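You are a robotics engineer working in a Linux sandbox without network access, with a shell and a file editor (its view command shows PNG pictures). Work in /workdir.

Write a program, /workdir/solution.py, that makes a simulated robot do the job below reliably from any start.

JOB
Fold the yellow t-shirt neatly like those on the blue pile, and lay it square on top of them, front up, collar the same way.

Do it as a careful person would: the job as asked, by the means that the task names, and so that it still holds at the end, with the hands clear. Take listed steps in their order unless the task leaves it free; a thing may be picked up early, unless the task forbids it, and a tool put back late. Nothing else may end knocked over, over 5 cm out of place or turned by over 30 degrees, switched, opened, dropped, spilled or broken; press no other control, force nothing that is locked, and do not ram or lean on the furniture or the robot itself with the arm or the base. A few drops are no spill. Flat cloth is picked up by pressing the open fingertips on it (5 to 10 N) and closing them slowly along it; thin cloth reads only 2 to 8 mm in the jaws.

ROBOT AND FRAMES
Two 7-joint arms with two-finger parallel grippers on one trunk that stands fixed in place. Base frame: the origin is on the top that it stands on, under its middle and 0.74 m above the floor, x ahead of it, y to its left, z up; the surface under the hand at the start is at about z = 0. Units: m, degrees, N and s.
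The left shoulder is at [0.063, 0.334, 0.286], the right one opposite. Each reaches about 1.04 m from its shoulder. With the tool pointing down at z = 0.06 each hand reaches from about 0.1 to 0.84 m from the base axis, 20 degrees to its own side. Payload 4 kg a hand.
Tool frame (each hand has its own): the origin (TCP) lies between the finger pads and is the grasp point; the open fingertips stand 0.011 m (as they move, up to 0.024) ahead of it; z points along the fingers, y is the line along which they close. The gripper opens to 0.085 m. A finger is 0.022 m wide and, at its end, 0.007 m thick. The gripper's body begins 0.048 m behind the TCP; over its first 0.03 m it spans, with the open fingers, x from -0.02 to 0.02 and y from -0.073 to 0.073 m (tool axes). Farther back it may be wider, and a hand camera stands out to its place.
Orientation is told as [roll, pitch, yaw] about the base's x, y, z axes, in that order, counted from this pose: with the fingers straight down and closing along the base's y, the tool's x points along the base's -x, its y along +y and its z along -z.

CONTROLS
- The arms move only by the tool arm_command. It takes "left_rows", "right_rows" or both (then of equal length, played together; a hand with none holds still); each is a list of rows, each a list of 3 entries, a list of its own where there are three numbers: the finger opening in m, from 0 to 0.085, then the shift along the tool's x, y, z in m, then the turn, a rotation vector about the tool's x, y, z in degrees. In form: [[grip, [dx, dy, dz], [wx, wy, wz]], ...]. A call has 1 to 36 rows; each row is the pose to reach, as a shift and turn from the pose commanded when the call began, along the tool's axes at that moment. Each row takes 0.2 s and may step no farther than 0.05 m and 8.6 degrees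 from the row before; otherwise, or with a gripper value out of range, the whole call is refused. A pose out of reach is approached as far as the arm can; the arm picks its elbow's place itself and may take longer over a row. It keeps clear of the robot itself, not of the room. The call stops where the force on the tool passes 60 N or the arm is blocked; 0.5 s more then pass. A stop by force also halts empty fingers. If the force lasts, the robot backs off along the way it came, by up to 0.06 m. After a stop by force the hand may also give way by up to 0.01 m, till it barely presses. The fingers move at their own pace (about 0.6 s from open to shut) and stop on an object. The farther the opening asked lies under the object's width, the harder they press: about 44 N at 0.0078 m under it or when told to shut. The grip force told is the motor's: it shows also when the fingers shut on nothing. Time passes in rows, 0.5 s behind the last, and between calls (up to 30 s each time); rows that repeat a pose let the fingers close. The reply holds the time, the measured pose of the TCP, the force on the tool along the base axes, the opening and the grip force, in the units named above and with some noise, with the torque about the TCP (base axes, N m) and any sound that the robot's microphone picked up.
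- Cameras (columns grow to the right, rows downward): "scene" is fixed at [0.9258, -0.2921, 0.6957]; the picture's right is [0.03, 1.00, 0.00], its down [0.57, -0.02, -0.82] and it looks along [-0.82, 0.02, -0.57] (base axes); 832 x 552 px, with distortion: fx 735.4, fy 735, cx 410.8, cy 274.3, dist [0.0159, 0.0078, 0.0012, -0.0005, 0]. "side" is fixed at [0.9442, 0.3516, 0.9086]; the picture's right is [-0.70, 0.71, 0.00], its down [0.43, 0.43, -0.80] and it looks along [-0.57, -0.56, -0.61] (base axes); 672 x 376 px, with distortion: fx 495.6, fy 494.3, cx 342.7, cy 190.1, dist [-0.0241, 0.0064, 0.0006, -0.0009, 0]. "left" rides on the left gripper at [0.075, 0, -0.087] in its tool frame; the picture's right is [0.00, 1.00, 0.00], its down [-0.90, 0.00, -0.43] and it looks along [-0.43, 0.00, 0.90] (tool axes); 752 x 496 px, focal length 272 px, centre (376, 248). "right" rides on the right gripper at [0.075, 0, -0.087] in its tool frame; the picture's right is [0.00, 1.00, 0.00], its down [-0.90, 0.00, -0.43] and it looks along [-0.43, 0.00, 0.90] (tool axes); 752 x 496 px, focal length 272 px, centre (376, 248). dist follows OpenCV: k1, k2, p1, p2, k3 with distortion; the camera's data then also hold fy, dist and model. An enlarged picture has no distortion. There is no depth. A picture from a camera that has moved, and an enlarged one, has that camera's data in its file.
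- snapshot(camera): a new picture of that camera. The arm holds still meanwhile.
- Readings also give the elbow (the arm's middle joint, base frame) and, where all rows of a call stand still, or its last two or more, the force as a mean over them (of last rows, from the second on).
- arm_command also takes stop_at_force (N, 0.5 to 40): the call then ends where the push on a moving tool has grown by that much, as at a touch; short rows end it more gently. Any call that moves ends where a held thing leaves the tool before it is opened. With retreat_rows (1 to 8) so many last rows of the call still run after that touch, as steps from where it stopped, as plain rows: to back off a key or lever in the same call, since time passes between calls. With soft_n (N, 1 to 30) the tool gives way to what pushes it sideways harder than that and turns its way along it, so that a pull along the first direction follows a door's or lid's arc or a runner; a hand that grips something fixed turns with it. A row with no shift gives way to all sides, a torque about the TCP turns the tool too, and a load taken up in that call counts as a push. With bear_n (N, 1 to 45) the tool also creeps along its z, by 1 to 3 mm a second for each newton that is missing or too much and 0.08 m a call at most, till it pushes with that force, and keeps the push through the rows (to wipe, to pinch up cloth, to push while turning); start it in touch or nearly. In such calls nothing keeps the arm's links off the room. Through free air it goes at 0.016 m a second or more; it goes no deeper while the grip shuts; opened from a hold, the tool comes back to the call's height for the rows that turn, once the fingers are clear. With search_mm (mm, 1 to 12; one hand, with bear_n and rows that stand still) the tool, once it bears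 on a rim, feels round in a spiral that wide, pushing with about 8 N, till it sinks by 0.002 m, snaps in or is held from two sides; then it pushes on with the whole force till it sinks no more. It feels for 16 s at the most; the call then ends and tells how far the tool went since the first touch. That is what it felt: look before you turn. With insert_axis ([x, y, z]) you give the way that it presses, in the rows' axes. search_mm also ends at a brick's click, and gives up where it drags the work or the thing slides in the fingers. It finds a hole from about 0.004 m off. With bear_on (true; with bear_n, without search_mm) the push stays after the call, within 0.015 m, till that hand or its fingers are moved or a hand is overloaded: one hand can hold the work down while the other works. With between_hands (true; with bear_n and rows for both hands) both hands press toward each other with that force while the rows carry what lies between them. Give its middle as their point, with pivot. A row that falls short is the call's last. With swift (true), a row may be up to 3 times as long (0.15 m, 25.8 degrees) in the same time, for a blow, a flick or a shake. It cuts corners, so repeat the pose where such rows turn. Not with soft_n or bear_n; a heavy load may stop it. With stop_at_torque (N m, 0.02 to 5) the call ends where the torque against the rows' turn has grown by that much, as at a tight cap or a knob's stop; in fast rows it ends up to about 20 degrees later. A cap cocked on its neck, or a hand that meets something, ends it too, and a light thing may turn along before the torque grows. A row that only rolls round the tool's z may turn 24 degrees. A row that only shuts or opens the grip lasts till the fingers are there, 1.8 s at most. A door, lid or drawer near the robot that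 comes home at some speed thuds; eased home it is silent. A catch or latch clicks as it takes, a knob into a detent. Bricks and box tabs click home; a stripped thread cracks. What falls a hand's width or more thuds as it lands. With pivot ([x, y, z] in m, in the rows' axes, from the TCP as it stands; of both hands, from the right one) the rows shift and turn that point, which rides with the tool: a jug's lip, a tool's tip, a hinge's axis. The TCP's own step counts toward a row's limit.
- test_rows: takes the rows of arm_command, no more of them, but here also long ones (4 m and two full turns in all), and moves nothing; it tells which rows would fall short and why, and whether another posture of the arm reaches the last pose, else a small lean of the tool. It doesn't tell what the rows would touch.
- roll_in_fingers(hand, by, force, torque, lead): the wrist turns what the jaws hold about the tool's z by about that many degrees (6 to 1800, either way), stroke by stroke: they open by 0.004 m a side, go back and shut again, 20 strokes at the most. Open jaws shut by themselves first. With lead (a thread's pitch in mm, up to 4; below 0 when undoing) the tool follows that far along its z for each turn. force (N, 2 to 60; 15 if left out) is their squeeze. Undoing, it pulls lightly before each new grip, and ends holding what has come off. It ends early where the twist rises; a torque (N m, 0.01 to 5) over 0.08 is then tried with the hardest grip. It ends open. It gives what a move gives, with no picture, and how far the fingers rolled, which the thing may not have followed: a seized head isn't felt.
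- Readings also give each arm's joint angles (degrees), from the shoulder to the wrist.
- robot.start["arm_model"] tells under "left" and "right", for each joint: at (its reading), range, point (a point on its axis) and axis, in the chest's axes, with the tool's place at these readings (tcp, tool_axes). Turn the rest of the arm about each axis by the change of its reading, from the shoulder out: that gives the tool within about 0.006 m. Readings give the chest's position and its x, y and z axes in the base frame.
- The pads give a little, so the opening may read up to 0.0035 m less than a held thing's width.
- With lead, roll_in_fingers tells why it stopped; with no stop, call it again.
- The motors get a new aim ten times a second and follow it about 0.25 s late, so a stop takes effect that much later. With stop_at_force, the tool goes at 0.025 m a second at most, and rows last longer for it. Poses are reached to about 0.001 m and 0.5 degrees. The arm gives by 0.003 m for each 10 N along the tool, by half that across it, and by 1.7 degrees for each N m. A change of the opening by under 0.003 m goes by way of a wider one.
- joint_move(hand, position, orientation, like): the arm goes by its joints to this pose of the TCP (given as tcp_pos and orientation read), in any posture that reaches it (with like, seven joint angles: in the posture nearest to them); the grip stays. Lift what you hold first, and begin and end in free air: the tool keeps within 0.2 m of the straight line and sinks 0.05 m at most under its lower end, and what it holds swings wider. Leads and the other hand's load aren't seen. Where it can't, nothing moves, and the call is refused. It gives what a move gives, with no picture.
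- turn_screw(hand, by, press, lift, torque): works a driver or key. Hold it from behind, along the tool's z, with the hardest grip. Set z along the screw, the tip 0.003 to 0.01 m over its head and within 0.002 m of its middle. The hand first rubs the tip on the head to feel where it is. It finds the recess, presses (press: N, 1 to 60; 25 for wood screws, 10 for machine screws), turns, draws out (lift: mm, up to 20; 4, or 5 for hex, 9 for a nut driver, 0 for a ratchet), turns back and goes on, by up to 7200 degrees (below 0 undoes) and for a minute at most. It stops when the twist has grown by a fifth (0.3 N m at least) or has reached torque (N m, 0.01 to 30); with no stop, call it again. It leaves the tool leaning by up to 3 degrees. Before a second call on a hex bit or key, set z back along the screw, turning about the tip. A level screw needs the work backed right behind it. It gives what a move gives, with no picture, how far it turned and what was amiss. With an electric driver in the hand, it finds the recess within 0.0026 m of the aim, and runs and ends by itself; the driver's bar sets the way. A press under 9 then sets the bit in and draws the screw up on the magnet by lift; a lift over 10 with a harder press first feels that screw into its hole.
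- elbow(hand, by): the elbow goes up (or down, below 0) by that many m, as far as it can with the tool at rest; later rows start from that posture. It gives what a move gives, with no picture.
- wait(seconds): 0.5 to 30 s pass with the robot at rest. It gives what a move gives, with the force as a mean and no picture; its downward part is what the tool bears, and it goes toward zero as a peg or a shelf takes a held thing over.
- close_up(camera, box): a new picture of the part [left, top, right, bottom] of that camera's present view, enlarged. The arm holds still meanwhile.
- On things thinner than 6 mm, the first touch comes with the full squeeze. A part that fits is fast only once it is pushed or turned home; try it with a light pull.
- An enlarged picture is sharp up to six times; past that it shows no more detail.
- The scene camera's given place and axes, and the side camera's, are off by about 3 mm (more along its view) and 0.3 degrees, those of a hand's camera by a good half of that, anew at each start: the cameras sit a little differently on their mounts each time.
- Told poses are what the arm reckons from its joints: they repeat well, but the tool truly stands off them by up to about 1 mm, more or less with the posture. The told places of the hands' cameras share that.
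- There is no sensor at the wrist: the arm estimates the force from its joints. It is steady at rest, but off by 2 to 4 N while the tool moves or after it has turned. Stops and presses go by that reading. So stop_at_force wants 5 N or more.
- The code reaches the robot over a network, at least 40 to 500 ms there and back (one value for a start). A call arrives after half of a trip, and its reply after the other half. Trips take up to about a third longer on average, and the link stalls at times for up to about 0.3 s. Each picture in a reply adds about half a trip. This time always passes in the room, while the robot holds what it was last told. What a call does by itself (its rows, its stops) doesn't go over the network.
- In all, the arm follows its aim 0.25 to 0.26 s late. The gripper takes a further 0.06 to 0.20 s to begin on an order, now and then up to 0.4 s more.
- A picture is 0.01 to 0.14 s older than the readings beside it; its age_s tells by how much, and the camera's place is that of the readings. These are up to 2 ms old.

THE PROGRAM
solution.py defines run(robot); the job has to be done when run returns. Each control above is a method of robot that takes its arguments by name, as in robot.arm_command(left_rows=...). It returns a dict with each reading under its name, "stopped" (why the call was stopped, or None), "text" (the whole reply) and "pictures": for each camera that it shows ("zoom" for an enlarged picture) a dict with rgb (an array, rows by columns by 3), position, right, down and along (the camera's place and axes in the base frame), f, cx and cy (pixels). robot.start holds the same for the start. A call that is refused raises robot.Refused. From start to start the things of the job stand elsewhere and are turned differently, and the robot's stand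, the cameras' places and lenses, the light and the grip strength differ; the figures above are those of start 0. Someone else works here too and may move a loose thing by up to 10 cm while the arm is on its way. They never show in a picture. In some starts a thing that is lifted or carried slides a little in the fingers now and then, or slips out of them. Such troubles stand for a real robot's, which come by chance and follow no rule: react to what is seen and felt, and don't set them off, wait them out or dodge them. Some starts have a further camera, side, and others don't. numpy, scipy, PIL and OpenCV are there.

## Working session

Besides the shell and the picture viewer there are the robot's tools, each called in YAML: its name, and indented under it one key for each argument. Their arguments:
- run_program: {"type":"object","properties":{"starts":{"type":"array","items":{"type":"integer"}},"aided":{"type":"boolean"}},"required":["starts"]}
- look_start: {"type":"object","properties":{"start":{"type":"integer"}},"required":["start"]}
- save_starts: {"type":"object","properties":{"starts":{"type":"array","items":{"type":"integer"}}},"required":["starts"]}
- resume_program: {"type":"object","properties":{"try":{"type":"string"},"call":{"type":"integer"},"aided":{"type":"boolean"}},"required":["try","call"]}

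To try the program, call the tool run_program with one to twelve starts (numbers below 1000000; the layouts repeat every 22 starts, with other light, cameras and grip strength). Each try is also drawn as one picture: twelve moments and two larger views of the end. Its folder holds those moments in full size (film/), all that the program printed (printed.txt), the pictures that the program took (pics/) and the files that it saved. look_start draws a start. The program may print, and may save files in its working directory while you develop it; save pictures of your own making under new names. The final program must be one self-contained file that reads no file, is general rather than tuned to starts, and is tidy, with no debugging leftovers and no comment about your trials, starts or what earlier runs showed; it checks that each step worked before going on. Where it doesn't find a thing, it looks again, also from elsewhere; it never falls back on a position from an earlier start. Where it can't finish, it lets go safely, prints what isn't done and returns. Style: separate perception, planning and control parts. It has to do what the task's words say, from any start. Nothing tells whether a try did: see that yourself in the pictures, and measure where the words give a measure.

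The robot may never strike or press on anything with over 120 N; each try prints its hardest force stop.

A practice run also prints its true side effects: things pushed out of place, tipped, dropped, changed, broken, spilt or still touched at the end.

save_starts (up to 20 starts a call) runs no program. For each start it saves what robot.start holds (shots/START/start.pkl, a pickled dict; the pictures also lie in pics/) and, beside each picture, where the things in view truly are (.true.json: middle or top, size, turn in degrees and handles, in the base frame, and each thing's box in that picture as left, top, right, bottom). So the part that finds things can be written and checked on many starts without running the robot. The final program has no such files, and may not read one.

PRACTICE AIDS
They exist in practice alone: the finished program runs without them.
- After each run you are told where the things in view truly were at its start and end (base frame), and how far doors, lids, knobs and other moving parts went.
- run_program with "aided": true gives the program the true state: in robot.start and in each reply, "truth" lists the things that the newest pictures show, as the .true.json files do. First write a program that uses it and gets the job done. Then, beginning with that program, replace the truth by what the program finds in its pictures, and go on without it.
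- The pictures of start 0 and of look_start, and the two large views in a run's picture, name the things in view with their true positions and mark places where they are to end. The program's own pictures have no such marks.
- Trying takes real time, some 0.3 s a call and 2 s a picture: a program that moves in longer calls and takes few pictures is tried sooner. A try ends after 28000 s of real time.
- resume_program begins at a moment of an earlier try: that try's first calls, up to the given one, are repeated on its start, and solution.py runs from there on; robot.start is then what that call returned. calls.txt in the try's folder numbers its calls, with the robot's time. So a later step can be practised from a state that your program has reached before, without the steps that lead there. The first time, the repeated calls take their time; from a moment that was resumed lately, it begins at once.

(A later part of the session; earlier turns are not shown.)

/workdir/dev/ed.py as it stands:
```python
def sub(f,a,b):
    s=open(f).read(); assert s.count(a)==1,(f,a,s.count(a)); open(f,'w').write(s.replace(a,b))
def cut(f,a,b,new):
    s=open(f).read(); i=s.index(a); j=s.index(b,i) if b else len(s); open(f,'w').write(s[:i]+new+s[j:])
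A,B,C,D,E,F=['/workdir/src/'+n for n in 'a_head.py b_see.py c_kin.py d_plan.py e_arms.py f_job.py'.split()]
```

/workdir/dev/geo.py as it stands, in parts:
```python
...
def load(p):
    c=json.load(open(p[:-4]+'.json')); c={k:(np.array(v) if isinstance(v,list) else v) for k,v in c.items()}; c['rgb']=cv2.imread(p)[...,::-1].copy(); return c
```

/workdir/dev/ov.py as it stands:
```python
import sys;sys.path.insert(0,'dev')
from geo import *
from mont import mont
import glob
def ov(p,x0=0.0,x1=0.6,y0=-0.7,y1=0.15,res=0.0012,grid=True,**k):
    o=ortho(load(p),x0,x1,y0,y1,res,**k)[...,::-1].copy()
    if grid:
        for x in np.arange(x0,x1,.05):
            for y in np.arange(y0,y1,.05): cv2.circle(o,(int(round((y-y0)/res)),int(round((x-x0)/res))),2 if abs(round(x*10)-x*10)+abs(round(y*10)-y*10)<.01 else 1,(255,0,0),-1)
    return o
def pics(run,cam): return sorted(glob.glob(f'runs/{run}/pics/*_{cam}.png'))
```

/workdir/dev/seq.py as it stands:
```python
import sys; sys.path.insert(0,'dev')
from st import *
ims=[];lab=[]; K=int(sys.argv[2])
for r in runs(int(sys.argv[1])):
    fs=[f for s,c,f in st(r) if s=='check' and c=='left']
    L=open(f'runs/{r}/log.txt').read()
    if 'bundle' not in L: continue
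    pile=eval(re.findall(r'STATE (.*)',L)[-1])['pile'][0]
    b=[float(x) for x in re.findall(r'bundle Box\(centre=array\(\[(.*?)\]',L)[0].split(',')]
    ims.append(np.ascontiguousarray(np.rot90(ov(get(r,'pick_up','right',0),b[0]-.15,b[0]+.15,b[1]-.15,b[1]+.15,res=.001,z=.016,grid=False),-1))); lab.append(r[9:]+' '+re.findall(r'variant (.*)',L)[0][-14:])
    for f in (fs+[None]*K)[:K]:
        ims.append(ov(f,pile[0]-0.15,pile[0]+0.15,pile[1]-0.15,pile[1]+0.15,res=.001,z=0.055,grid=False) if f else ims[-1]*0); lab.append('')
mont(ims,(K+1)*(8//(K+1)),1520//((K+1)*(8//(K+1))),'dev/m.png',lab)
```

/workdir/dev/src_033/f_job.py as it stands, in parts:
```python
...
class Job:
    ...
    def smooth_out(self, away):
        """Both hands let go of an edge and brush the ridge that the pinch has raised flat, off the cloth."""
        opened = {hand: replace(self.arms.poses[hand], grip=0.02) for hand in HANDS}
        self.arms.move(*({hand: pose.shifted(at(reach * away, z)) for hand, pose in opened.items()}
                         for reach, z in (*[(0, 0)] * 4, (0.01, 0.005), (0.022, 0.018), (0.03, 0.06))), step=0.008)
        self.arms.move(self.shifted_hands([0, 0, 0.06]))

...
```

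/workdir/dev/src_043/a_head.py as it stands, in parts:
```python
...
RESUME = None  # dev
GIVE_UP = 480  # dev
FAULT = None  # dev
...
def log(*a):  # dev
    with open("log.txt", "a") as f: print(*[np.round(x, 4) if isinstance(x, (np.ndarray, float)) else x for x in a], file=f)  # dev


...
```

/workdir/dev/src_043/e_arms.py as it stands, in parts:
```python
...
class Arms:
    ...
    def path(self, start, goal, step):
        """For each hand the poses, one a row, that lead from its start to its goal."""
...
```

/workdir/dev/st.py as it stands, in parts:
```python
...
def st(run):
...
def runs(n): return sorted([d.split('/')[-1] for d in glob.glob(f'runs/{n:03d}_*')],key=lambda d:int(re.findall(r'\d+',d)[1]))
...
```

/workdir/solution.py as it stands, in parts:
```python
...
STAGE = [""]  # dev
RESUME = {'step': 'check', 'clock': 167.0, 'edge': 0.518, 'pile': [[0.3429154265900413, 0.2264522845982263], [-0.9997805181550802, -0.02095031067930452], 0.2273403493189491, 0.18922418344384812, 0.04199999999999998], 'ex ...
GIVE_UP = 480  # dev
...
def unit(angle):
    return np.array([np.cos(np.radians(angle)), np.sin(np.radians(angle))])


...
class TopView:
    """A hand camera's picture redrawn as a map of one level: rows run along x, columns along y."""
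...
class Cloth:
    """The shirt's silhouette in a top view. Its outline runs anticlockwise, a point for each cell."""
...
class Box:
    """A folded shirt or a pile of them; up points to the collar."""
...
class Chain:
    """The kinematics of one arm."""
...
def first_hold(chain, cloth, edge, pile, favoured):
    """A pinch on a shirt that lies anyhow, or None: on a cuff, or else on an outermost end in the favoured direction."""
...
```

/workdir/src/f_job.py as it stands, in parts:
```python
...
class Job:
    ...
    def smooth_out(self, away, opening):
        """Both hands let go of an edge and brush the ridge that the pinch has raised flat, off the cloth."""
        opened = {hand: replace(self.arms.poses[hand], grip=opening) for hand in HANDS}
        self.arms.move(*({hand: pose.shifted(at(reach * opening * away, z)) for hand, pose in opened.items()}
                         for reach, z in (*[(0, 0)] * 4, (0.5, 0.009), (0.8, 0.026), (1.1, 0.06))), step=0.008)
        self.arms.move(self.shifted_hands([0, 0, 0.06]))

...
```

View /workdir/dev/m.png

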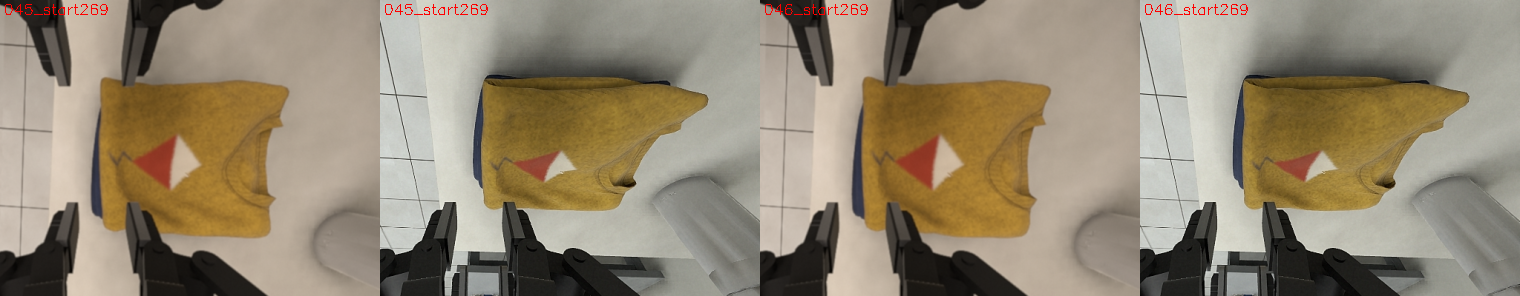

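```bash
cd /workdir && python3 - <<'EOF'
import sys; sys.path.insert(0,'/workdir/dev')
from ed import *
sub(F,'(0.5, 0.009), (0.8, 0.026), (1.1, 0.06)','(0.014, 0.006), (0.023, 0.02), (0.032, 0.06)')
sub(F,'reach * opening * away','reach * away')
sub(A,'GIVE_UP = 480','GIVE_UP = 400')
EOF
python3 build.py inject; cp -r src dev/src_047
```

```text
1380 lines
```

run_program:
  starts: [232,233,234,235,236,237,238,239,240,241,226,229]
  aided: true

```text
start 232: the program ran to its end; ended at 418 s after 202 calls; force stops 0; side effects: none; picture: runs/047_start232/film.png
truly, at the start (base frame, m): yellow t-shirt middle [0.388, -0.247, 0.035], its own corners (two of the hem, then the upper outer ends) [[0.433, -0.235, 0.003], [0.391, -0.234, 0.001], [0.332, -0.182, 0.001], [0.421, -0.346, 0.001]], the middle of its top edge [0.337, -0.268, 0.007], 21% lying open; folded blue t-shirt middle [0.339, 0.075, 0.031], turned 91.0 degrees; folded blue t-shirt middle [0.34, 0.083, 0.01], turned 89.0 degrees
truly, at the end (base frame, m): yellow t-shirt middle [0.295, -0.287, 0.015], its own corners (two of the hem, then the upper outer ends) [[0.208, -0.163, 0.002], [0.19, -0.163, 0.013], [0.467, -0.219, 0.008], [0.266, -0.516, 0.005]], the middle of its top edge [0.333, -0.434, 0.002], 44% lying open; folded blue t-shirt middle [0.344, 0.074, 0.031], turned 91.0 degrees; folded blue t-shirt middle [0.345, 0.083, 0.01], turned 89.0 degrees
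Setback in check: test.
Setback in take_hem: the hem does not lie straight.
Setback in take_hem: the shirt is not where it should be.
Setback in take_hem: the way to the shirt is blocked: the hands would meet.
Setback in take_hem: the way to the shirt is blocked: the hands would meet.
Setback in take_hem: the way to the shirt is blocked: the hands would meet.
Setback in take_hem: the hem does not lie straight.
Setback in take_hem: the hem does not lie straight.
GAVE UP

start 233: the program ran to its end; ended at 421 s after 186 calls; force stops 0; side effects: none; picture: runs/047_start233/film.png
truly, at the start (base frame, m): yellow t-shirt middle [0.317, -0.266, 0.035], its own corners (two of the hem, then the upper outer ends) [[0.357, -0.243, 0.003], [0.316, -0.253, 0.001], [0.245, -0.219, 0.001], [0.376, -0.352, 0.001]], the middle of its top edge [0.274, -0.301, 0.007], 21% lying open; folded blue t-shirt middle [0.289, 0.075, 0.031], turned 91.0 degrees; folded blue t-shirt middle [0.29, 0.083, 0.01], turned 89.0 degrees
truly, at the end (base frame, m): yellow t-shirt middle [0.205, -0.287, 0.014], its own corners (two of the hem, then the upper outer ends) [[0.173, -0.339, 0.001], [0.168, -0.52, 0.017], [0.34, -0.407, 0.011], [0.221, -0.06, 0.011]], the middle of its top edge [0.26, -0.163, 0.002], 46% lying open; folded blue t-shirt middle [0.292, 0.075, 0.031], turned 91.0 degrees; folded blue t-shirt middle [0.292, 0.083, 0.01], turned 89.0 degrees
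Setback in check: test.
Setback in spread: the shirt has not come apart.
Setback in take_sleeve: the pinch failed: the shirt slipped out of the fingers.
Setback in turn_over: the shirt does not lie flat.
Setback in take_hem: the hem does not lie straight.
Setback in take_hem: the hem does not lie straight.
GAVE UP

start 234: the program ran to its end; ended at 418 s after 217 calls; force stops 0; side effects: none; picture: runs/047_start234/film.png
truly, at the start (base frame, m): yellow t-shirt middle [0.276, -0.174, 0.035], its own corners (two of the hem, then the upper outer ends) [[0.323, -0.174, 0.003], [0.283, -0.162, 0.001], [0.239, -0.097, 0.001], [0.284, -0.278, 0.001]], the middle of its top edge [0.222, -0.182, 0.007], 21% lying open; folded blue t-shirt middle [0.339, 0.225, 0.031], turned 91.0 degrees; folded blue t-shirt middle [0.34, 0.234, 0.01], turned 89.0 degrees
truly, at the end (base frame, m): yellow t-shirt middle [0.267, -0.161, 0.023], its own corners (two of the hem, then the upper outer ends) [[0.233, -0.021, 0.002], [0.228, -0.064, 0.013], [0.319, -0.122, 0.042], [0.256, -0.152, 0.012]], the middle of its top edge [0.253, -0.221, 0.027], 31% lying open; folded blue t-shirt middle [0.34, 0.225, 0.031], turned 91.0 degrees; folded blue t-shirt middle [0.341, 0.234, 0.01], turned 89.0 degrees
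Setback in check: test.
Setback in take_sleeve: the pinch failed: the shirt slipped out of the fingers.
Setback in take_sleeve: the pinch failed: the shirt slipped out of the fingers.
Setback in take_hem: the hem does not lie straight.
Setback in take_hem: the hem does not lie straight.
Setback in take_hem: the hem does not lie straight.
Setback in take_sleeve: the pinch failed: the shirt slipped out of the fingers.
Setback in take_sleeve: a move ended early (stopped in row 20 (right hand): the held thing left the tool; the commanded pose is now the measured one).
Setback in take_hem: the hem does not lie straight.
GAVE UP

start 235: the program ran to its end; ended at 269 s after 135 calls; force stops 0; side effects: none; picture: runs/047_start235/film.png
truly, at the start (base frame, m): yellow t-shirt middle [0.277, -0.287, 0.035], its own corners (two of the hem, then the upper outer ends) [[0.322, -0.276, 0.003], [0.28, -0.274, 0.001], [0.223, -0.221, 0.001], [0.309, -0.386, 0.001]], the middle of its top edge [0.226, -0.308, 0.007], 20% lying open; folded blue t-shirt middle [0.289, 0.125, 0.031], turned 91.0 degrees; folded blue t-shirt middle [0.29, 0.133, 0.01], turned 89.0 degrees
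truly, at the end (base frame, m): yellow t-shirt middle [0.294, 0.12, 0.054], its own corners (two of the hem, then the upper outer ends) [[0.227, 0.086, 0.051], [0.21, 0.134, 0.049], [0.229, 0.101, 0.064], [0.246, 0.054, 0.057]], the middle of its top edge [0.18, 0.115, 0.043], 29% lying open; folded blue t-shirt middle [0.292, 0.125, 0.031], turned 91.0 degrees; folded blue t-shirt middle [0.292, 0.133, 0.01], turned 89.0 degrees
Setback in turn_over: test.
Setback in take_hem: the hem does not lie straight.
Done: the shirt lies folded on the pile.

start 236: the program ran to its end; ended at 425 s after 188 calls; force stops 0; side effects: none; picture: runs/047_start236/film.png
truly, at the start (base frame, m): yellow t-shirt middle [0.286, -0.278, 0.035], its own corners (two of the hem, then the upper outer ends) [[0.331, -0.268, 0.003], [0.29, -0.265, 0.001], [0.233, -0.211, 0.001], [0.316, -0.378, 0.001]], the middle of its top edge [0.234, -0.298, 0.007], 21% lying open; folded blue t-shirt middle [0.239, 0.125, 0.031], turned 91.0 degrees; folded blue t-shirt middle [0.24, 0.133, 0.01], turned 89.0 degrees
truly, at the end (base frame, m): yellow t-shirt middle [0.257, 0.121, 0.055], its own corners (two of the hem, then the upper outer ends) [[0.182, 0.097, 0.051], [0.189, 0.118, 0.057], [0.213, 0.078, 0.072], [0.219, 0.063, 0.051]], the middle of its top edge [0.144, 0.117, 0.043], 26% lying open; folded blue t-shirt middle [0.246, 0.123, 0.031], turned 90.0 degrees; folded blue t-shirt middle [0.246, 0.132, 0.01], turned 88.0 degrees
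Setback in check: test.
Setback in spread: the shirt has not come apart.
Setback in take_hem: the hem does not lie straight.
Done: the shirt lies folded on the pile.

start 237: the program ran to its end; ended at 415 s after 189 calls; force stops 0; side effects: te shirt is still touched; picture: runs/047_start237/film.png
truly, at the start (base frame, m): yellow t-shirt middle [0.248, -0.251, 0.035], its own corners (two of the hem, then the upper outer ends) [[0.293, -0.239, 0.003], [0.251, -0.238, 0.001], [0.192, -0.186, 0.001], [0.281, -0.35, 0.001]], the middle of its top edge [0.197, -0.272, 0.007], 21% lying open
truly, at the end (base frame, m): yellow t-shirt middle [0.274, -0.091, 0.148], its own corners (two of the hem, then the upper outer ends) [[0.392, -0.249, 0.002], [0.415, -0.215, 0.276], [0.243, -0.005, 0.352], [0.161, -0.117, 0.015]], the middle of its top edge [0.178, -0.039, 0.133], 18% lying open; folded blue t-shirt middle [0.239, 0.175, 0.031], turned 91.0 degrees; folded blue t-shirt middle [0.24, 0.183, 0.01], turned 89.0 degrees
Setback in fold_in_half: test.
Setback in take_hem: the hem does not lie straight.
Setback in take_hem: the shirt is not where it should be.
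Setback in take_hem: the hem does not lie straight.
Setback in turn_over: a move ended early (out of reach).
GAVE UP

start 238: the program ran to its end; ended at 454 s after 222 calls; force stops 0; side effects: none; picture: runs/047_start238/film.png
truly, at the start (base frame, m): yellow t-shirt middle [0.31, -0.055, 0.035], its own corners (two of the hem, then the upper outer ends) [[0.354, -0.041, 0.003], [0.313, -0.043, 0.001], [0.25, 0.006, 0.001], [0.351, -0.152, 0.001]], the middle of its top edge [0.261, -0.081, 0.007], 21% lying open; folded blue t-shirt middle [0.289, 0.275, 0.031], turned 91.0 degrees; folded blue t-shirt middle [0.29, 0.283, 0.01], turned 89.0 degrees
truly, at the end (base frame, m): yellow t-shirt middle [0.303, 0.274, 0.055], its own corners (two of the hem, then the upper outer ends) [[0.235, 0.251, 0.046], [0.236, 0.3, 0.048], [0.241, 0.237, 0.066], [0.271, 0.199, 0.056]], the middle of its top edge [0.19, 0.262, 0.043], 28% lying open; folded blue t-shirt middle [0.295, 0.274, 0.031], turned 92.0 degrees; folded blue t-shirt middle [0.295, 0.282, 0.01], turned 90.0 degrees
Setback in check: test.
Setback in take_hem: the hem does not lie straight.
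Done: the shirt lies folded on the pile.

start 239: the program ran to its end; ended at 371 s after 167 calls; force stops 0; side effects: none; picture: runs/047_start239/film.png
truly, at the start (base frame, m): yellow t-shirt middle [0.334, -0.217, 0.035], its own corners (two of the hem, then the upper outer ends) [[0.38, -0.225, 0.003], [0.343, -0.207, 0.001], [0.311, -0.135, 0.001], [0.324, -0.322, 0.001]], the middle of its top edge [0.279, -0.216, 0.007], 20% lying open; folded blue t-shirt middle [0.339, 0.125, 0.031], turned 91.0 degrees; folded blue t-shirt middle [0.34, 0.134, 0.01], turned 89.0 degrees
truly, at the end (base frame, m): yellow t-shirt middle [0.348, 0.126, 0.054], its own corners (two of the hem, then the upper outer ends) [[0.282, 0.076, 0.048], [0.299, 0.172, 0.046], [0.267, 0.1, 0.049], [0.339, 0.022, 0.031]], the middle of its top edge [0.23, 0.099, 0.044], 30% lying open; folded blue t-shirt middle [0.341, 0.125, 0.031], turned 91.0 degrees; folded blue t-shirt middle [0.342, 0.133, 0.01], turned 89.0 degrees
Setback in turn_over: test.
Done: the shirt lies folded on the pile.

start 240: the program ran to its end; ended at 437 s after 198 calls; force stops 0; side effects: none; picture: runs/047_start240/film.png
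truly, at the start (base frame, m): yellow t-shirt middle [0.308, -0.371, 0.035], its own corners (two of the hem, then the upper outer ends) [[0.354, -0.373, 0.003], [0.315, -0.36, 0.001], [0.275, -0.292, 0.001], [0.31, -0.475, 0.001]], the middle of its top edge [0.253, -0.376, 0.007], 21% lying open; folded blue t-shirt middle [0.289, 0.025, 0.031], turned 91.0 degrees; folded blue t-shirt middle [0.29, 0.033, 0.01], turned 89.0 degrees
truly, at the end (base frame, m): yellow t-shirt middle [0.216, -0.282, 0.025], its own corners (two of the hem, then the upper outer ends) [[0.229, -0.248, 0.073], [0.182, -0.209, 0.002], [0.228, -0.197, 0.043], [0.156, -0.506, 0.007]], the middle of its top edge [0.126, -0.264, 0.014], 29% lying open; folded blue t-shirt middle [0.292, 0.025, 0.031], turned 92.0 degrees; folded blue t-shirt middle [0.292, 0.033, 0.01], turned 89.0 degrees
Setback in check: test.
Setback in spread: the shirt has not come apart.
Setback in take_hem: the hem does not lie straight.
Setback in turn_over: a move ended early (out of reach).
Setback in take_hem: the hem does not lie straight.
GAVE UP

start 241: the program ran to its end; ended at 403 s after 170 calls; force stops 0; side effects: none; picture: runs/047_start241/film.png
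truly, at the start (base frame, m): yellow t-shirt middle [0.312, -0.197, 0.035], its own corners (two of the hem, then the upper outer ends) [[0.358, -0.194, 0.003], [0.317, -0.185, 0.001], [0.269, -0.123, 0.001], [0.327, -0.301, 0.001]], the middle of its top edge [0.258, -0.21, 0.007], 21% lying open
truly, at the end (base frame, m): yellow t-shirt middle [0.223, -0.146, 0.013], its own corners (two of the hem, then the upper outer ends) [[0.2, -0.372, 0.002], [0.226, -0.303, 0.002], [0.132, 0.003, 0.009], [0.389, -0.174, 0.002]], the middle of its top edge [0.23, 0.018, 0.002], 49% lying open; folded blue t-shirt middle [0.292, 0.225, 0.031], turned 91.0 degrees; folded blue t-shirt middle [0.293, 0.234, 0.01], turned 89.0 degrees
Setback in check: test.
Setback in take_hem: the hem does not lie straight.
Setback in take_hem: the hem does not lie straight.
Setback in spread: the shirt has not come apart.
Setback in take_hem: the hem does not lie straight.
GAVE UP

start 226: the program ran to its end; ended at 311 s after 147 calls; force stops 0; side effects: none; picture: runs/047_start226/film.png
truly, at the start (base frame, m): yellow t-shirt middle [0.261, -0.32, 0.035], its own corners (two of the hem, then the upper outer ends) [[0.305, -0.334, 0.003], [0.27, -0.311, 0.001], [0.248, -0.236, 0.001], [0.238, -0.422, 0.001]], the middle of its top edge [0.206, -0.312, 0.007], 21% lying open; folded blue t-shirt middle [0.339, 0.025, 0.031], turned 91.0 degrees; folded blue t-shirt middle [0.34, 0.033, 0.01], turned 89.0 degrees
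truly, at the end (base frame, m): yellow t-shirt middle [0.347, 0.023, 0.055], its own corners (two of the hem, then the upper outer ends) [[0.281, -0.007, 0.05], [0.303, 0.04, 0.059], [0.329, 0.048, 0.052], [0.275, -0.012, 0.051]], the middle of its top edge [0.231, 0.003, 0.043], 28% lying open; folded blue t-shirt middle [0.343, 0.025, 0.031], turned 92.0 degrees; folded blue t-shirt middle [0.343, 0.032, 0.01], turned 90.0 degrees
Setback in pick_up: test.
Setback in take_hem: the hem does not lie straight.
Done: the shirt lies folded on the pile.

start 229: the program ran to its end; ended at 426 s after 181 calls; force stops 0; side effects: te shirt is still touched; picture: runs/047_start229/film.png
truly, at the start (base frame, m): yellow t-shirt middle [0.298, -0.066, 0.035], its own corners (two of the hem, then the upper outer ends) [[0.339, -0.044, 0.003], [0.298, -0.053, 0.001], [0.228, -0.017, 0.001], [0.355, -0.154, 0.001]], the middle of its top edge [0.254, -0.1, 0.006], 20% lying open; folded blue t-shirt middle [0.289, 0.275, 0.031], turned 91.0 degrees
truly, at the end (base frame, m): yellow t-shirt middle [0.358, -0.286, 0.106], its own corners (two of the hem, then the upper outer ends) [[0.242, -0.485, 0.002], [0.33, -0.465, 0.276], [0.433, -0.131, 0.279], [0.351, -0.205, 0.043]], the middle of its top edge [0.373, -0.126, 0.031], 22% lying open
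Setback in check: test.
Setback in spread: the shirt has not come apart.
Setback in take_hem: the shirt is not where it should be.
Setback in take_hem: the hem does not lie straight.
GAVE UP
```

```bash
cd /workdir; python3 dev/sum.py 47 | grep -o "^[0-9]*\|bun [^|]*\|col [^|]*\|RES[^|]*" | tr '\n' ' ' | sed 's/ \(2[234][0-9]\) \(bun\|2\)/\n\1 \2/g'; echo; cat > dev/grips.py <<'EOF'
"""what each first / second pinch took, by truth"""
import sys; sys.path.insert(0,'dev')
from st import *
num=lambda s:np.array([float(x) for x in re.findall(r'-?\d+\.\d*(?:e-?\d+)?',s)])
for r in runs(int(sys.argv[1])):
    out=[];t=None
    for l in open(f'runs/{r}/log.txt'):
        if l.startswith('====='): s=l.split()[1]
        if l.startswith('    truth'): t=eval(l[10:])
        if l.startswith(('cuffs','far cuff')): sc=(re.findall(r'score=(-?[\d.inf]+)',l)+['none'])[0][:4]
        if l.startswith('pinch') and s in('take_sleeve','spread','take_hem'):
            p=num(re.findall(r"point=array\((.*?)\)",l)[0]); d=[np.linalg.norm(p-c[:2]) for c in t['own_corners']+[t['neck']]]
            k=np.argmin(d); out.append(('\n    ' if s=='take_sleeve' else '')+f"{'hhssn'[k]}{k}:{d[k]*100:.0f}"+(f'({sc})' if s!='take_hem' else ''))
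        if l.startswith('Setback'): out.append('!'+l.split(': ',1)[1].strip()[-22:])
        if l.startswith('strip'): out.append('OK')
    print(r[9:],*out)
EOF
python3 dev/grips.py 47; python3 dev/rec.py 047_start232 047_start241
```

```text
226 bun 231 186 (11 0 1 1) 0° z41  col 4 199  RES edges 4 0 6 -3; 222 187 (7 3 3 4) 3° z40
229 bun 235 184 (5 0 2 0) 5° z35  col 5 201  RES edges -7 2 9 8; 217 191 (8 1 9 6) 0° z34 
232 bun
228 201 (10 1 6 2) 1° z42  col 4 206  RES edges 9 -9 8 15;
220 205 (6 2 3 4) -0° z37 
233 bun 247 183 (10 3 15 10) 1° z39  col -1 195  RES edges 10 8 11 4; 235 192 (9 5 9 1) -1° z40 
234 bun 229 186 (8 1 4 3) 3° z34  col 1 198  RES edges 10 -7 10 -1; 221 194 (8 -1 3 1) 2° z34 
235 bun 230 193 (6 1 2 3) 4° z36  col 1 196  RES edges 5 -5 7 9; 215 197 (9 6 3 4) -1° z42
236 bun 228 176 (12 0 8 0) 4° z38  col 7 186  RES edges 1 -3 0 -10; 215 177 (12 0 3 0) 2° z40  bun 223 176 (10 0 -1 4) 1° z43  col 0 187  RES edges -2 -1 -5 -5; 211 174 (9 2 0 5) 2° z36
237 238 bun 239 186 (13 2 0 2) 2° z38  col -2 195  col 2 200  RES edges 12 -3 7 3; 227 188 (11 4 8 5) 2° z33  bun 227 180 (12 0 2 5) 3° z39  col 0 194  RES edges 0 -6 -2 0; 214 187 (9 1 1 3) 3° z38
239 bun 221 191 (11 3 16 1) 4° z41  col 0 199  RES edges 11 -7 7 4; 222 193 (11 0 7 1) 2° z36
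240 bun 224 182 (9 0 2 5) 3° z39  col -6 191  col 3 192  RES edges 6 -6 4 -2; 218 184 (6 6 2 5) 0° z39 
241 bun 239 187 (15 0 2 8) 2° z38  col -3 193  col 1 205  RES edges 7 7 11 7; 225 195 (11 13 9 1) -2° z38  
226 
    s3:1(0.67) s2:2(0.49) h1:2 OK !test. 
    n4:4(-0.8) h1:2(-inf) !does not lie straight. 
    s3:2(-1.5) s2:2(0.30) h1:2 OK
229 
    s3:2(0.40) s2:1(-0.1) h1:2 OK !test. 
    h0:16(-1.2) !rt has not come apart. 
    s2:5(-1.8) h0:1(-inf) !ot where it should be. 
    h0:10(none) s3:2(-inf) !does not lie straight. 
    s2:3(0.30) s3:3(-0.2) h0:3
232 
    s3:2(0.49) s2:1(0.14) h1:2 OK !test. 
    n4:4(-0.6) h1:4(-inf) !does not lie straight. 
    h0:12(none) s2:12(-inf) !ot where it should be. 
    n4:1(-2.0) s3:9(-inf) h0:2 ! the hands would meet. h0:2 ! the hands would meet. h0:2 ! the hands would meet. 
    h0:2(none) s2:4(-inf) !does not lie straight. 
    s3:3(0.14) h1:8(0.16) !does not lie straight.
233 
    s3:2(-0.0) s2:1(0.07) h1:2 OK !test. 
    h0:13(none) !rt has not come apart. 
    h0:6(-0.8) !ed out of the fingers. 
    s2:6(-1.4) s3:2(-inf) h0:3 !irt does not lie flat. 
    n4:9(-1.5) h0:4(-inf) !does not lie straight. 
    h1:2(-1.7) s3:2(-0.4) !does not lie straight.
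234 
    s3:2(0.30) s2:2(0.73) h1:2 OK !test. 
    n4:3(-0.7) !ed out of the fingers. 
    n4:3(-0.9) !ed out of the fingers. 
    h0:15(none) s2:3(0.00) !does not lie straight. 
    s2:2(-0.9) h0:2(-inf) !does not lie straight. 
    s3:3(0.38) s2:2(-inf) !does not lie straight. 
    n4:3(-0.9) !ed out of the fingers. 
    n4:3(-0.9) !now the measured one). 
    s2:2(-1.6) h0:4(-inf) !does not lie straight.
235 
    s3:2(0.13) s2:2(0.52) h1:2 !test. 
    n4:5(none) h1:3(-inf) !does not lie straight. 
    s3:2(-1.0) s2:2(-inf) h1:2 OK
236 
    s3:2(0.31) s2:2(-0.2) h1:2 OK !test. 
    s3:9(-2.1) !rt has not come apart. 
    s2:4(-0.8) h0:7(-inf) !does not lie straight. 
    s3:3(0.39) s2:2(-inf) h1:2 OK
237 
    s3:2(-0.2) s2:1(-0.3) h1:2 !test. 
    h0:4(-1.1) s2:1(-inf) !does not lie straight. 
    n4:1(-0.7) h1:4(-inf) !ot where it should be. 
    h0:3(-1.0) n4:5(-inf) !does not lie straight. 
    s3:2(-1.6) s2:1(-inf) h1:3 ! early (out of reach). 
    s3:3(0.16) s2:3(-0.4) h1:2
238 
    s3:2(0.50) s2:1(-inf) h1:2 OK !test. 
    s2:3(-0.6) h0:0(-inf) !does not lie straight. 
    s2:2(-1.0) s3:1(-inf) h0:3 OK
239 
    s3:2(0.27) s2:2(0.65) h1:2 !test. 
    s3:3(0.06) s2:2(0.43) h1:2 OK
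240 
    s3:2(0.54) s2:1(0.60) h1:2 OK !test. 
    s3:10(-1.2) !rt has not come apart. 
    s2:6(-0.5) h0:2(-inf) !does not lie straight. 
    s3:3(0.58) s2:1(-inf) h1:2 ! early (out of reach). 
    s3:2(0.47) s2:4(-inf) !does not lie straight.
241 
    s3:2(-0.1) s2:1(0.18) h1:2 OK !test. 
    n4:3(-0.7) h0:10(-inf) !does not lie straight. 
    h1:2(-0.7) s3:2(0.45) !does not lie straight. 
    n4:6(none) !rt has not come apart. 
    h0:8(0.30) s3:2(-inf) !does not lie straight.
```

View /workdir/dev/m.png

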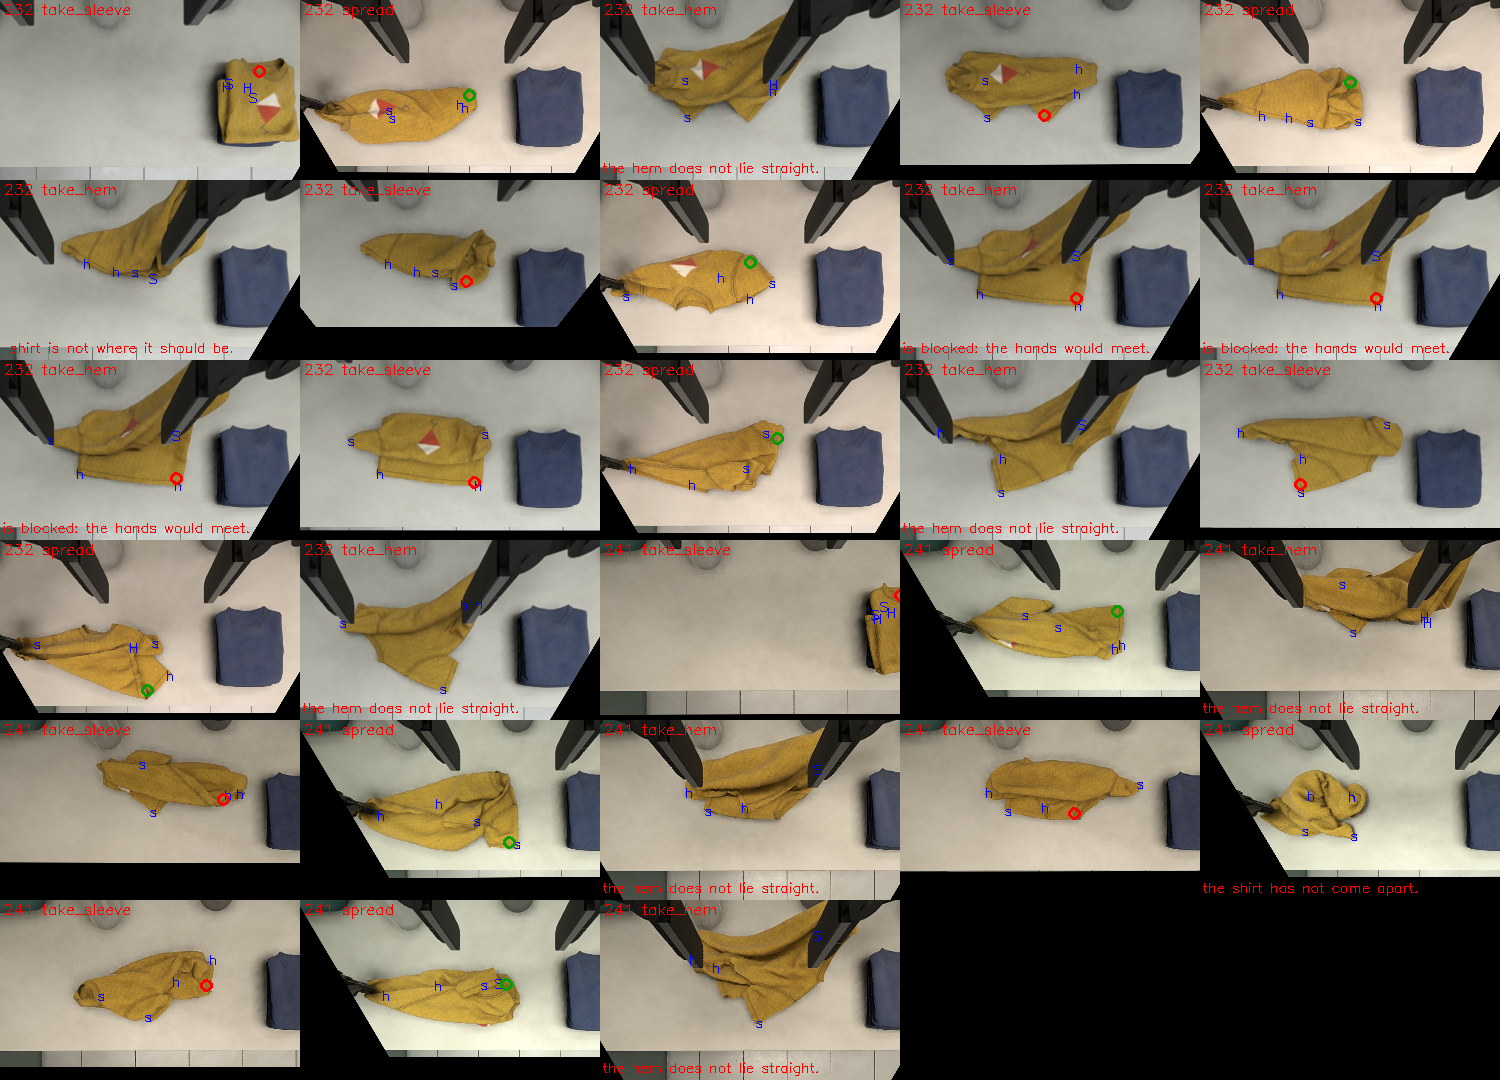

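```bash
cd /workdir; for s in 237 240; do grep -B16 "Setback in turn_over: a move" runs/047_start$s/log.txt | grep -v "truth\|STATE" | cut -c1-260; echo; done; grep -B14 -m1 "hands would meet" runs/047_start232/log.txt | grep -v "truth\|STATE" | cut -c1-260; python3 - <<'EOF'
import glob,re
v=[]
for f in glob.glob('/workdir/runs/0[34]*/log.txt'):
    L=open(f).read()
    if 'resume]' in L: continue
    m=re.search(r'^cuffs (.*)',L,re.M)
    if m: v.append(float((re.findall(r'score=(-?[\d.]+)',m.group(1))+['-9'])[0]))
print(len(v),[round(x,2) for x in sorted(v)[:14]])
EOF
```

```text
   true (Side(corner=array([ 0.374, -0.482]), up=array([0.177, 0.984]), out=array([ 0.984, -0.177])), 0.08445787735612914) 0 0
drag 0.0633
[work/turn_over/carry rows 2] t=335.7 wall=4463
    l [ 0.084 -0.155  0.24 ] yaw 98 [-12.   0.] F [-1.4, 1.4, -4.1] gap 0.0033 38.4 q [ 53  36 -47  81  15  72 -16] err 0.0008
    r [ 0.174 -0.431  0.24 ] yaw 98 [0. 0.] F [-0.2, 1.1, -1.8] gap 0.0029 37.5 q [-50 -18  -5 134  -2  64 -36] err 0.0012
PIC turn_over right
PIC turn_over left
side Side(corner=array([ 0.297, -0.494]), up=array([-0.044,  0.999]), out=array([0.999, 0.044])) want [ 0.364 -0.48 ]
   true (Side(corner=array([ 0.297, -0.494]), up=array([-0.193,  0.981]), out=array([0.981, 0.193])), 0.04659583280812041) 0 2
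drag -0.1241
[work/turn_over/carry rows 17] t=338.8 wall=4506
    l [ 0.04  -0.177  0.203] yaw 71 [-15. -10.] F [0.4, -0.2, -2.9] gap 0.0033 37.1 q [ 54  40 -47  85  12  61 -20] err 0.1845
    r [ 0.157 -0.47   0.173] yaw 101 [-4.  9.] F [-2.5, 5.3, -0.3] gap 0.0029 37.8 q [-52  -6   4 141   0  47 -24] err 0.1456
    NOTE ['left hand out of reach, approached as far as the arm can: row 3 (row 3: the arm would meet the other arm; short by 0.035 m and 4.0 degrees)']
Setback in turn_over: a move ended early (out of reach).

   true (Side(corner=array([ 0.394, -0.572]), up=array([-0.002,  1.   ]), out=array([1.   , 0.002])), -0.007342345163688979) 0 0
drag 0.0082
[work/turn_over/carry rows 1] t=359.3 wall=4766
    l [ 0.122 -0.224  0.211] yaw 98 [-12.   0.] F [0.9, 0.7, -2.2] gap 0.0032 39.4 q [ 63  43 -30  67   8  75  -6] err 0.0006
    r [ 0.211 -0.501  0.211] yaw 98 [0. 0.] F [0.4, -2.1, 1.3] gap 0.0029 39.9 q [-22  -5  25 130   2  54 -36] err 0.0007
PIC turn_over right
PIC turn_over left
side Side(corner=array([ 0.383, -0.574]), up=array([0.033, 0.999]), out=array([ 0.999, -0.033])) want [ 0.386 -0.55 ]
   true (Side(corner=array([ 0.383, -0.574]), up=array([0.003, 1.   ]), out=array([ 1.   , -0.003])), -0.006743259896174414) 0 0
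drag -0.0021
[work/turn_over/carry rows 16] t=363.0 wall=4810
    l [ 0.094 -0.234  0.159] yaw 60 [ -5. -10.] F [-0.2, 1.2, -0.5] gap 0.0032 39.8 q [ 57  47 -34  76   2  61  -2] err 0.2017
    r [ 0.166 -0.531  0.134] yaw 90 [-0.  0.] F [0.2, -0.8, 3.2] gap 0.0029 39.6 q [-71   7 -10 139   2  34 -27] err 0.1004
    NOTE ['left hand out of reach, approached as far as the arm can: row 3 (row 3: the arm would meet the other arm; short by 0.013 m and 2.0 degrees)']
Setback in turn_over: a move ended early (out of reach).

    r [ 0.246 -0.509  0.309] yaw 180 [0. 0.] F [0.9, 1.3, -1.1] gap 0.0395 0.1 q [-18  -7  23 112   3  74  40] err 0.0006
===== take_hem
[work/take_hem/view rows 6] t=299.3 wall=3686
    l [ 0.246 -0.155  0.2  ] yaw 180 [  0. -28.] F [-3.3, 1.3, -4.5] gap 0.0046 7.9 q [ 41  24 -27 109  -4  24 -60] err 0.0009
    r [ 0.441 -0.333  0.281] yaw 180 [0. 0.] F [2.2, 1.5, -0.4] gap 0.0847 0.1 q [ 2 12  3 98 -1 70  2] err 0.0009
PIC take_hem right
hem [Side(corner=array([ 0.36, -0.42]), up=array([-0.993,  0.116]), out=array([-0.116, -0.993])), Side(corner=array([ 0.398, -0.108]), up=array([-0.993,  0.116]), out=array([0.116, 0.993]))]
pinch {'right': Pinch(point=array([ 0.376, -0.12 ]), out=83.36295717020674, yaw=173.36295717020676, lean=array([0., 0.]), level=0.0, opening=0.04)}
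    clearance -0.0109
[work/take_hem/pinch/park/swing swing] t=301.9 wall=3722
    l [ 0.247 -0.155  0.2  ] yaw 180 [  0. -28.] F [-3.7, 1.2, -4.4] gap 0.0046 8.0 q [ 41  24 -27 109  -4  24 -60] err 0.0009
    r [ 0.38  -0.301  0.359] yaw 180 [0. 0.] F [3.3, 1.0, -0.7] gap 0.0847 0.0 q [ 5  1  0 96  0 83 -5] err 0.0009
Setback in take_hem: the way to the shirt is blocked: the hands would meet.
72 [-0.45, -0.42, -0.3, -0.22, -0.2, -0.19, -0.17, -0.15, -0.15, -0.1, -0.09, -0.07, -0.04, -0.04]
```

```bash
cd /workdir && python3 - <<'EOF'
import glob,re
# joint state just before the near fold, all recent runs
for f in sorted(glob.glob('/workdir/runs/04[37]*/log.txt')):
    L=open(f).read()
    for blk in re.findall(r'===== turn_over\n(.*?)(?======|\Z)',L,re.S):
        calls=re.findall(r'\[work/turn_over/(\S+) (\w+ \w+)\].*?\n\s+l (\[.*?\]).*? q (\[.*?\]).*?\n\s+r .*? q (\[.*?\])',blk)
        c=[x for x in calls if x[0]=='carry']
        if len(c)<2: continue
        print(f[14:26],[x[1][6:] for x in calls if 'elbow' in x[1]],c[-2][2],c[-2][3],c[-2][4],'FAIL' if 'ended early' in blk else '')
EOF
grep -A60 "===== take_hem" runs/047_start240/log.txt | grep -B40 -A3 -m3 "drag" | grep "work\| q " | tail -24 | cut -c1-150
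```

```text
043_start264 [] [ 0.187 -0.154  0.186] [ 51  38 -30  81   7  67   4] [-19   1   7 132   0  48 -56] 
043_start265 [] [ 0.14  -0.155  0.187] [ 58  36 -25  85   3  65   2] [-46  -5 -14 136  -2  48 -49] 
043_start266 [] [ 0.173 -0.156  0.211] [ 56  35 -25  80   2  70   5] [-16  -4  10 130   1  54 -56] 
043_start267 [] [ 0.137 -0.155  0.186] [ 58  36 -26  85   3  65   1] [-23  -6   8 137   1  48 -52] 
043_start268 [] [ 0.096 -0.172  0.219] [ 62  35 -28  80   4  69  -6] [-54 -13  -8 135  -2  58 -35] 
043_start269 [] [ 0.172 -0.155  0.215] [ 54  35 -27  80   4  70   3] [-41  -4 -13 129  -1  55 -53] 
043_start270 [] [ 0.189 -0.223  0.187] [ 59  46 -25  65   6  74   3] [-31   5   8 127  -1  48 -43] 
043_start271 [] [ 0.187 -0.155  0.186] [ 49  40 -34  81  10  67   1] [-40   1 -15 131   0  48 -57] 
043_start272 [] [ 0.187 -0.155  0.186] [ 50  39 -32  81   8  68   2] [-35   1 -10 131   0  48 -57] 
043_start273 [] [ 0.14  -0.156  0.186] [ 58  36 -26  84   4  65   1] [-32  -5   0 137   0  48 -50] 
043_start274 [] [ 0.138 -0.155  0.186] [ 58  35 -25  85   3  64   1] [-26  -6   5 138   1  48 -52] 
043_start274 [] [ 0.14  -0.155  0.186] [ 57  36 -27  85   4  65   0] [-17  -6  13 137   2  48 -53] 
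043_start275 [] [ 0.188 -0.225  0.186] [ 58  47 -28  64   9  75   1] [-41   6  -3 126   0  48 -44] 
047_start226 [] [ 0.19  -0.223  0.185] [ 57  47 -29  65   9  75   1] [-41   6  -3 126   0  48 -45] 
047_start226 [] [ 0.188 -0.222  0.186] [ 53  49 -38  65  16  76  -4] [-33   5   6 127  -1  48 -43] 
047_start229 [] [ 0.139 -0.156  0.186] [ 58  36 -26  84   4  65   1] [-26  -5   5 137   1  48 -52] 
047_start229 [] [ 0.14  -0.156  0.186] [ 50  40 -41  84  14  66  -8] [-33  -5  -2 137   0  48 -50] 
047_start232 [] [ 0.187 -0.175  0.185] [ 54  41 -29  77   7  69   3] [-20   2   9 130   0  48 -52] 
047_start233 [] [ 0.138 -0.176  0.186] [ 58  38 -28  80   5  66  -1] [-35  -4   1 136   0  48 -46] 
047_start234 [] [ 0.179 -0.155  0.201] [ 54  36 -26  81   4  69   5] [-31  -2  -4 130   0  51 -55] 
047_start235 ['left'] [ 0.117 -0.155  0.225] [ 52  37 -42  82  12  70 -10] [-42 -13  -5 133  -1  59 -45] 
047_start236 [] [ 0.116 -0.155  0.186] [ 62  35 -23  86   1  64   0] [-43  -8  -7 139  -1  49 -45] 
047_start236 [] [ 0.116 -0.155  0.186] [ 64  34 -20  86  -1  63   2] [ -8 -10  23 140   5  49 -54] 
047_start237 [] [ 0.115 -0.155  0.186] [ 63  34 -21  86   0  63   1] [-47  -8 -10 139  -2  49 -43] 
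047_start237 ['left'] [ 0.084 -0.155  0.24 ] [ 53  36 -47  81  15  72 -16] [-50 -18  -5 134  -2  64 -36] FAIL
047_start238 [] [ 0.143 -0.158  0.187] [ 58  36 -26  85   4  64   1] [-30  -5   2 137   0  48 -50] 
047_start238 [] [ 0.131 -0.155  0.203] [ 56  36 -31  84   6  67  -2] [-21  -9  10 136   2  53 -52] 
047_start238 [] [ 0.141 -0.154  0.186] [ 53  38 -35  85  10  65  -4] [ -5  -6  24 138   3  48 -56] 
047_start238 [] [ 0.142 -0.155  0.186] [ 52  38 -35  84  10  66  -4] [-38  -5  -6 137  -1  48 -50] 
047_start238 ['left'] [ 0.125 -0.155  0.215] [ 67  32 -14  83  -5  68   6] [-31 -11   2 135   0  56 -49] 
047_start239 ['left'] [ 0.173 -0.155  0.216] [ 46  40 -43  79  15  72  -5] [-16  -5  10 130   1  55 -56] 
047_start239 ['left'] [ 0.191 -0.155  0.186] [ 56  37 -20  81   1  67   8] [ -4   1  21 132   0  48 -56] 
047_start239 [] [ 0.19  -0.155  0.185] [ 52  38 -27  81   5  67   5] [  8   0  33 132   0  48 -56] 
047_start239 ['right'] [ 0.191 -0.156  0.187] [ 50  39 -32  80   9  68   2] [ 23   0  49 132   0  48 -56] 
047_start239 ['right'] [ 0.177 -0.155  0.21 ] [ 47  39 -40  79  13  71  -3] [ 26  -7  48 131   6  54 -64] 
047_start240 [] [ 0.127 -0.222  0.202] [ 65  42 -23  68   4  73  -2] [-67  -2 -19 130  -1  52 -33] 
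047_start240 [] [ 0.122 -0.224  0.211] [ 63  43 -30  67   8  75  -6] [-22  -5  25 130   2  54 -36] FAIL
047_start241 [] [ 0.137 -0.155  0.186] [ 58  36 -27  85   4  64   0] [-36  -6  -4 137   0  48 -50] 
[work/take_hem/pinch rows 5] t=64.6 wall=638
    l [ 0.196 -0.18   0.2  ] yaw 180 [  0. -28.] F [-0.6, 2.4, -1.9] gap 0.0032 39.6 q [ 60  22 -13 109 -11  23 -61] err 0.0003
    r [ 0.39  -0.228  0.123] yaw 172 [0. 0.] F [-0.5, -2.9, 4.9] gap 0.0404 0.1 q [-12  26 -38 120  24  42 -49] err 0.0020
[work/take_hem/pinch rows 9] t=68.0 wall=703
    l [ 0.196 -0.18   0.2  ] yaw 180 [  0. -28.] F [-0.3, 2.1, -2.4] gap 0.0032 40.1 q [ 60  22 -13 109 -11  23 -61] err 0.0002
    r [ 0.392 -0.227  0.026] yaw 172 [0. 0.] F [-0.5, -0.8, 10.9] gap 0.004 11.7 q [ -1  38 -25 124  38  25 -62] err 0.0023
[work/take_hem/pinch/carry rows 1] t=69.1 wall=728
    l [ 0.196 -0.18   0.2  ] yaw 180 [  0. -28.] F [-0.3, 2.1, -2.6] gap 0.0032 39.9 q [ 60  22 -13 109 -11  23 -61] err 0.0002
    r [ 0.391 -0.227  0.038] yaw 172 [0. 0.] F [0.9, -0.1, 5.3] gap 0.004 12.3 q [ -2  36 -27 124  36  27 -61] err 0.0015
[work/take_hem/carry rows 7] t=72.1 wall=786
    l [ 0.267 -0.138  0.36 ] yaw 150 [  0. -20.] F [0.6, 2.2, -2.3] gap 0.0032 40.1 q [ 48  16 -17  83  -5  65 -32] err 0.0008
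    r [ 0.446 -0.358  0.299] yaw 135 [0. 0.] F [-0.5, -1.2, 3.5] gap 0.0036 12.0 q [-30  15 -33  94   8  74 -49] err 0.0007
[work/turn_over/carry rows 25] t=78.0 wall=903
    l [ 0.135 -0.223  0.186] yaw 98 [-12.   0.] F [1.8, 1.6, -0.2] gap 0.0032 39.6 q [ 64  44 -23  69   4  72  -1] err 0.0002
    r [ 0.224 -0.498  0.186] yaw 98 [0. 0.] F [-0.7, -0.5, 3.0] gap 0.0036 12.0 q [-66   1 -20 132   0  48 -36] err 0.0010
[work/turn_over/carry rows 1] t=79.7 wall=943
    l [ 0.131 -0.223  0.194] yaw 98 [-12.   0.] F [1.4, 2.3, -1.2] gap 0.0032 40.0 q [ 64  43 -23  69   4  72  -1] err 0.0006
    r [ 0.22  -0.498  0.194] yaw 98 [0. 0.] F [-0.3, -0.1, 2.3] gap 0.0036 11.5 q [-67  -1 -20 131   0  50 -35] err 0.0008
[work/turn_over/carry rows 1] t=81.4 wall=971
    l [ 0.127 -0.222  0.202] yaw 98 [-12.   0.] F [0.9, 0.6, -2.6] gap 0.0032 39.8 q [ 65  42 -23  68   4  73  -2] err 0.0008
    r [ 0.215 -0.499  0.203] yaw 98 [0. 0.] F [-1.2, -0.5, 2.7] gap 0.0036 12.0 q [-67  -2 -19 130  -1  52 -33] err 0.0003
[work/turn_over/carry rows 16] t=86.3 wall=1071
    l [ 0.265 -0.233  0.035] yaw 59 [ -5. -10.] F [-0.3, 2.3, -0.1] gap 0.0032 40.0 q [ 51  54 -27  81  20  42  41] err 0.0007
    r [ 0.179 -0.539  0.036] yaw 89 [-1.  2.] F [0.1, -0.5, 4.7] gap 0.0036 11.6 q [-64  29  -4 142  11  11 -42] err 0.0003
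```

```bash
cd /workdir && python3 dev/seq.py 47 1; python3 - <<'EOF'
import sys; sys.path.insert(0,'dev')
from st import *
import solution as S, pickle
S.log=lambda *a:None
fc=S.find_cuffs
p=pickle.load(open('shots/0/start.pkl','rb')); ch=S.Chain(p['arm_model']['right'],np.array(p['chest position']))
out=[]
for n in (37,40,42,43,47):
  for r in runs(n):
    try: L=open(f'runs/{r}/log.txt').read()
    except: continue
    s=eval(re.findall(r'STATE (.*)',L)[0]); pile=S.Box(*(np.array(v) if isinstance(v,list) else v for v in s['pile']))
    k=len(re.findall(r'PIC \w+',L[:L.index('\ncuffs')]))-1
    c=S.Cloth(S.TopView(load(st(r)[k][2])),s['edge'])
    S.find_cuffs=fc; a=S.first_hold(ch,c,s['edge'],pile,S.unit(-135)/2)
    S.find_cuffs=lambda c:[]; b=S.first_hold(ch,c,s['edge'],pile,S.unit(-135)/2)
    out.append(round(100*np.linalg.norm(a.point-b.point)))
print(out)
EOF
```

```text
[11, 10, 12, 13, 1, 1, 1, 12, 12, 13, 12, 12, 12, 13, 12, 8, 10, 2, 13, 12, 12, 12, 12, 12, 9, 10, 13, 1, 1, 12, 13, 12, 12, 8, 1, 12, 11, 10, 12, 12, 1, 1, 1, 12, 12, 13, 12, 12, 1, 13, 13, 12, 12, 10, 10, 1, 13, 12, 12, 12]
```

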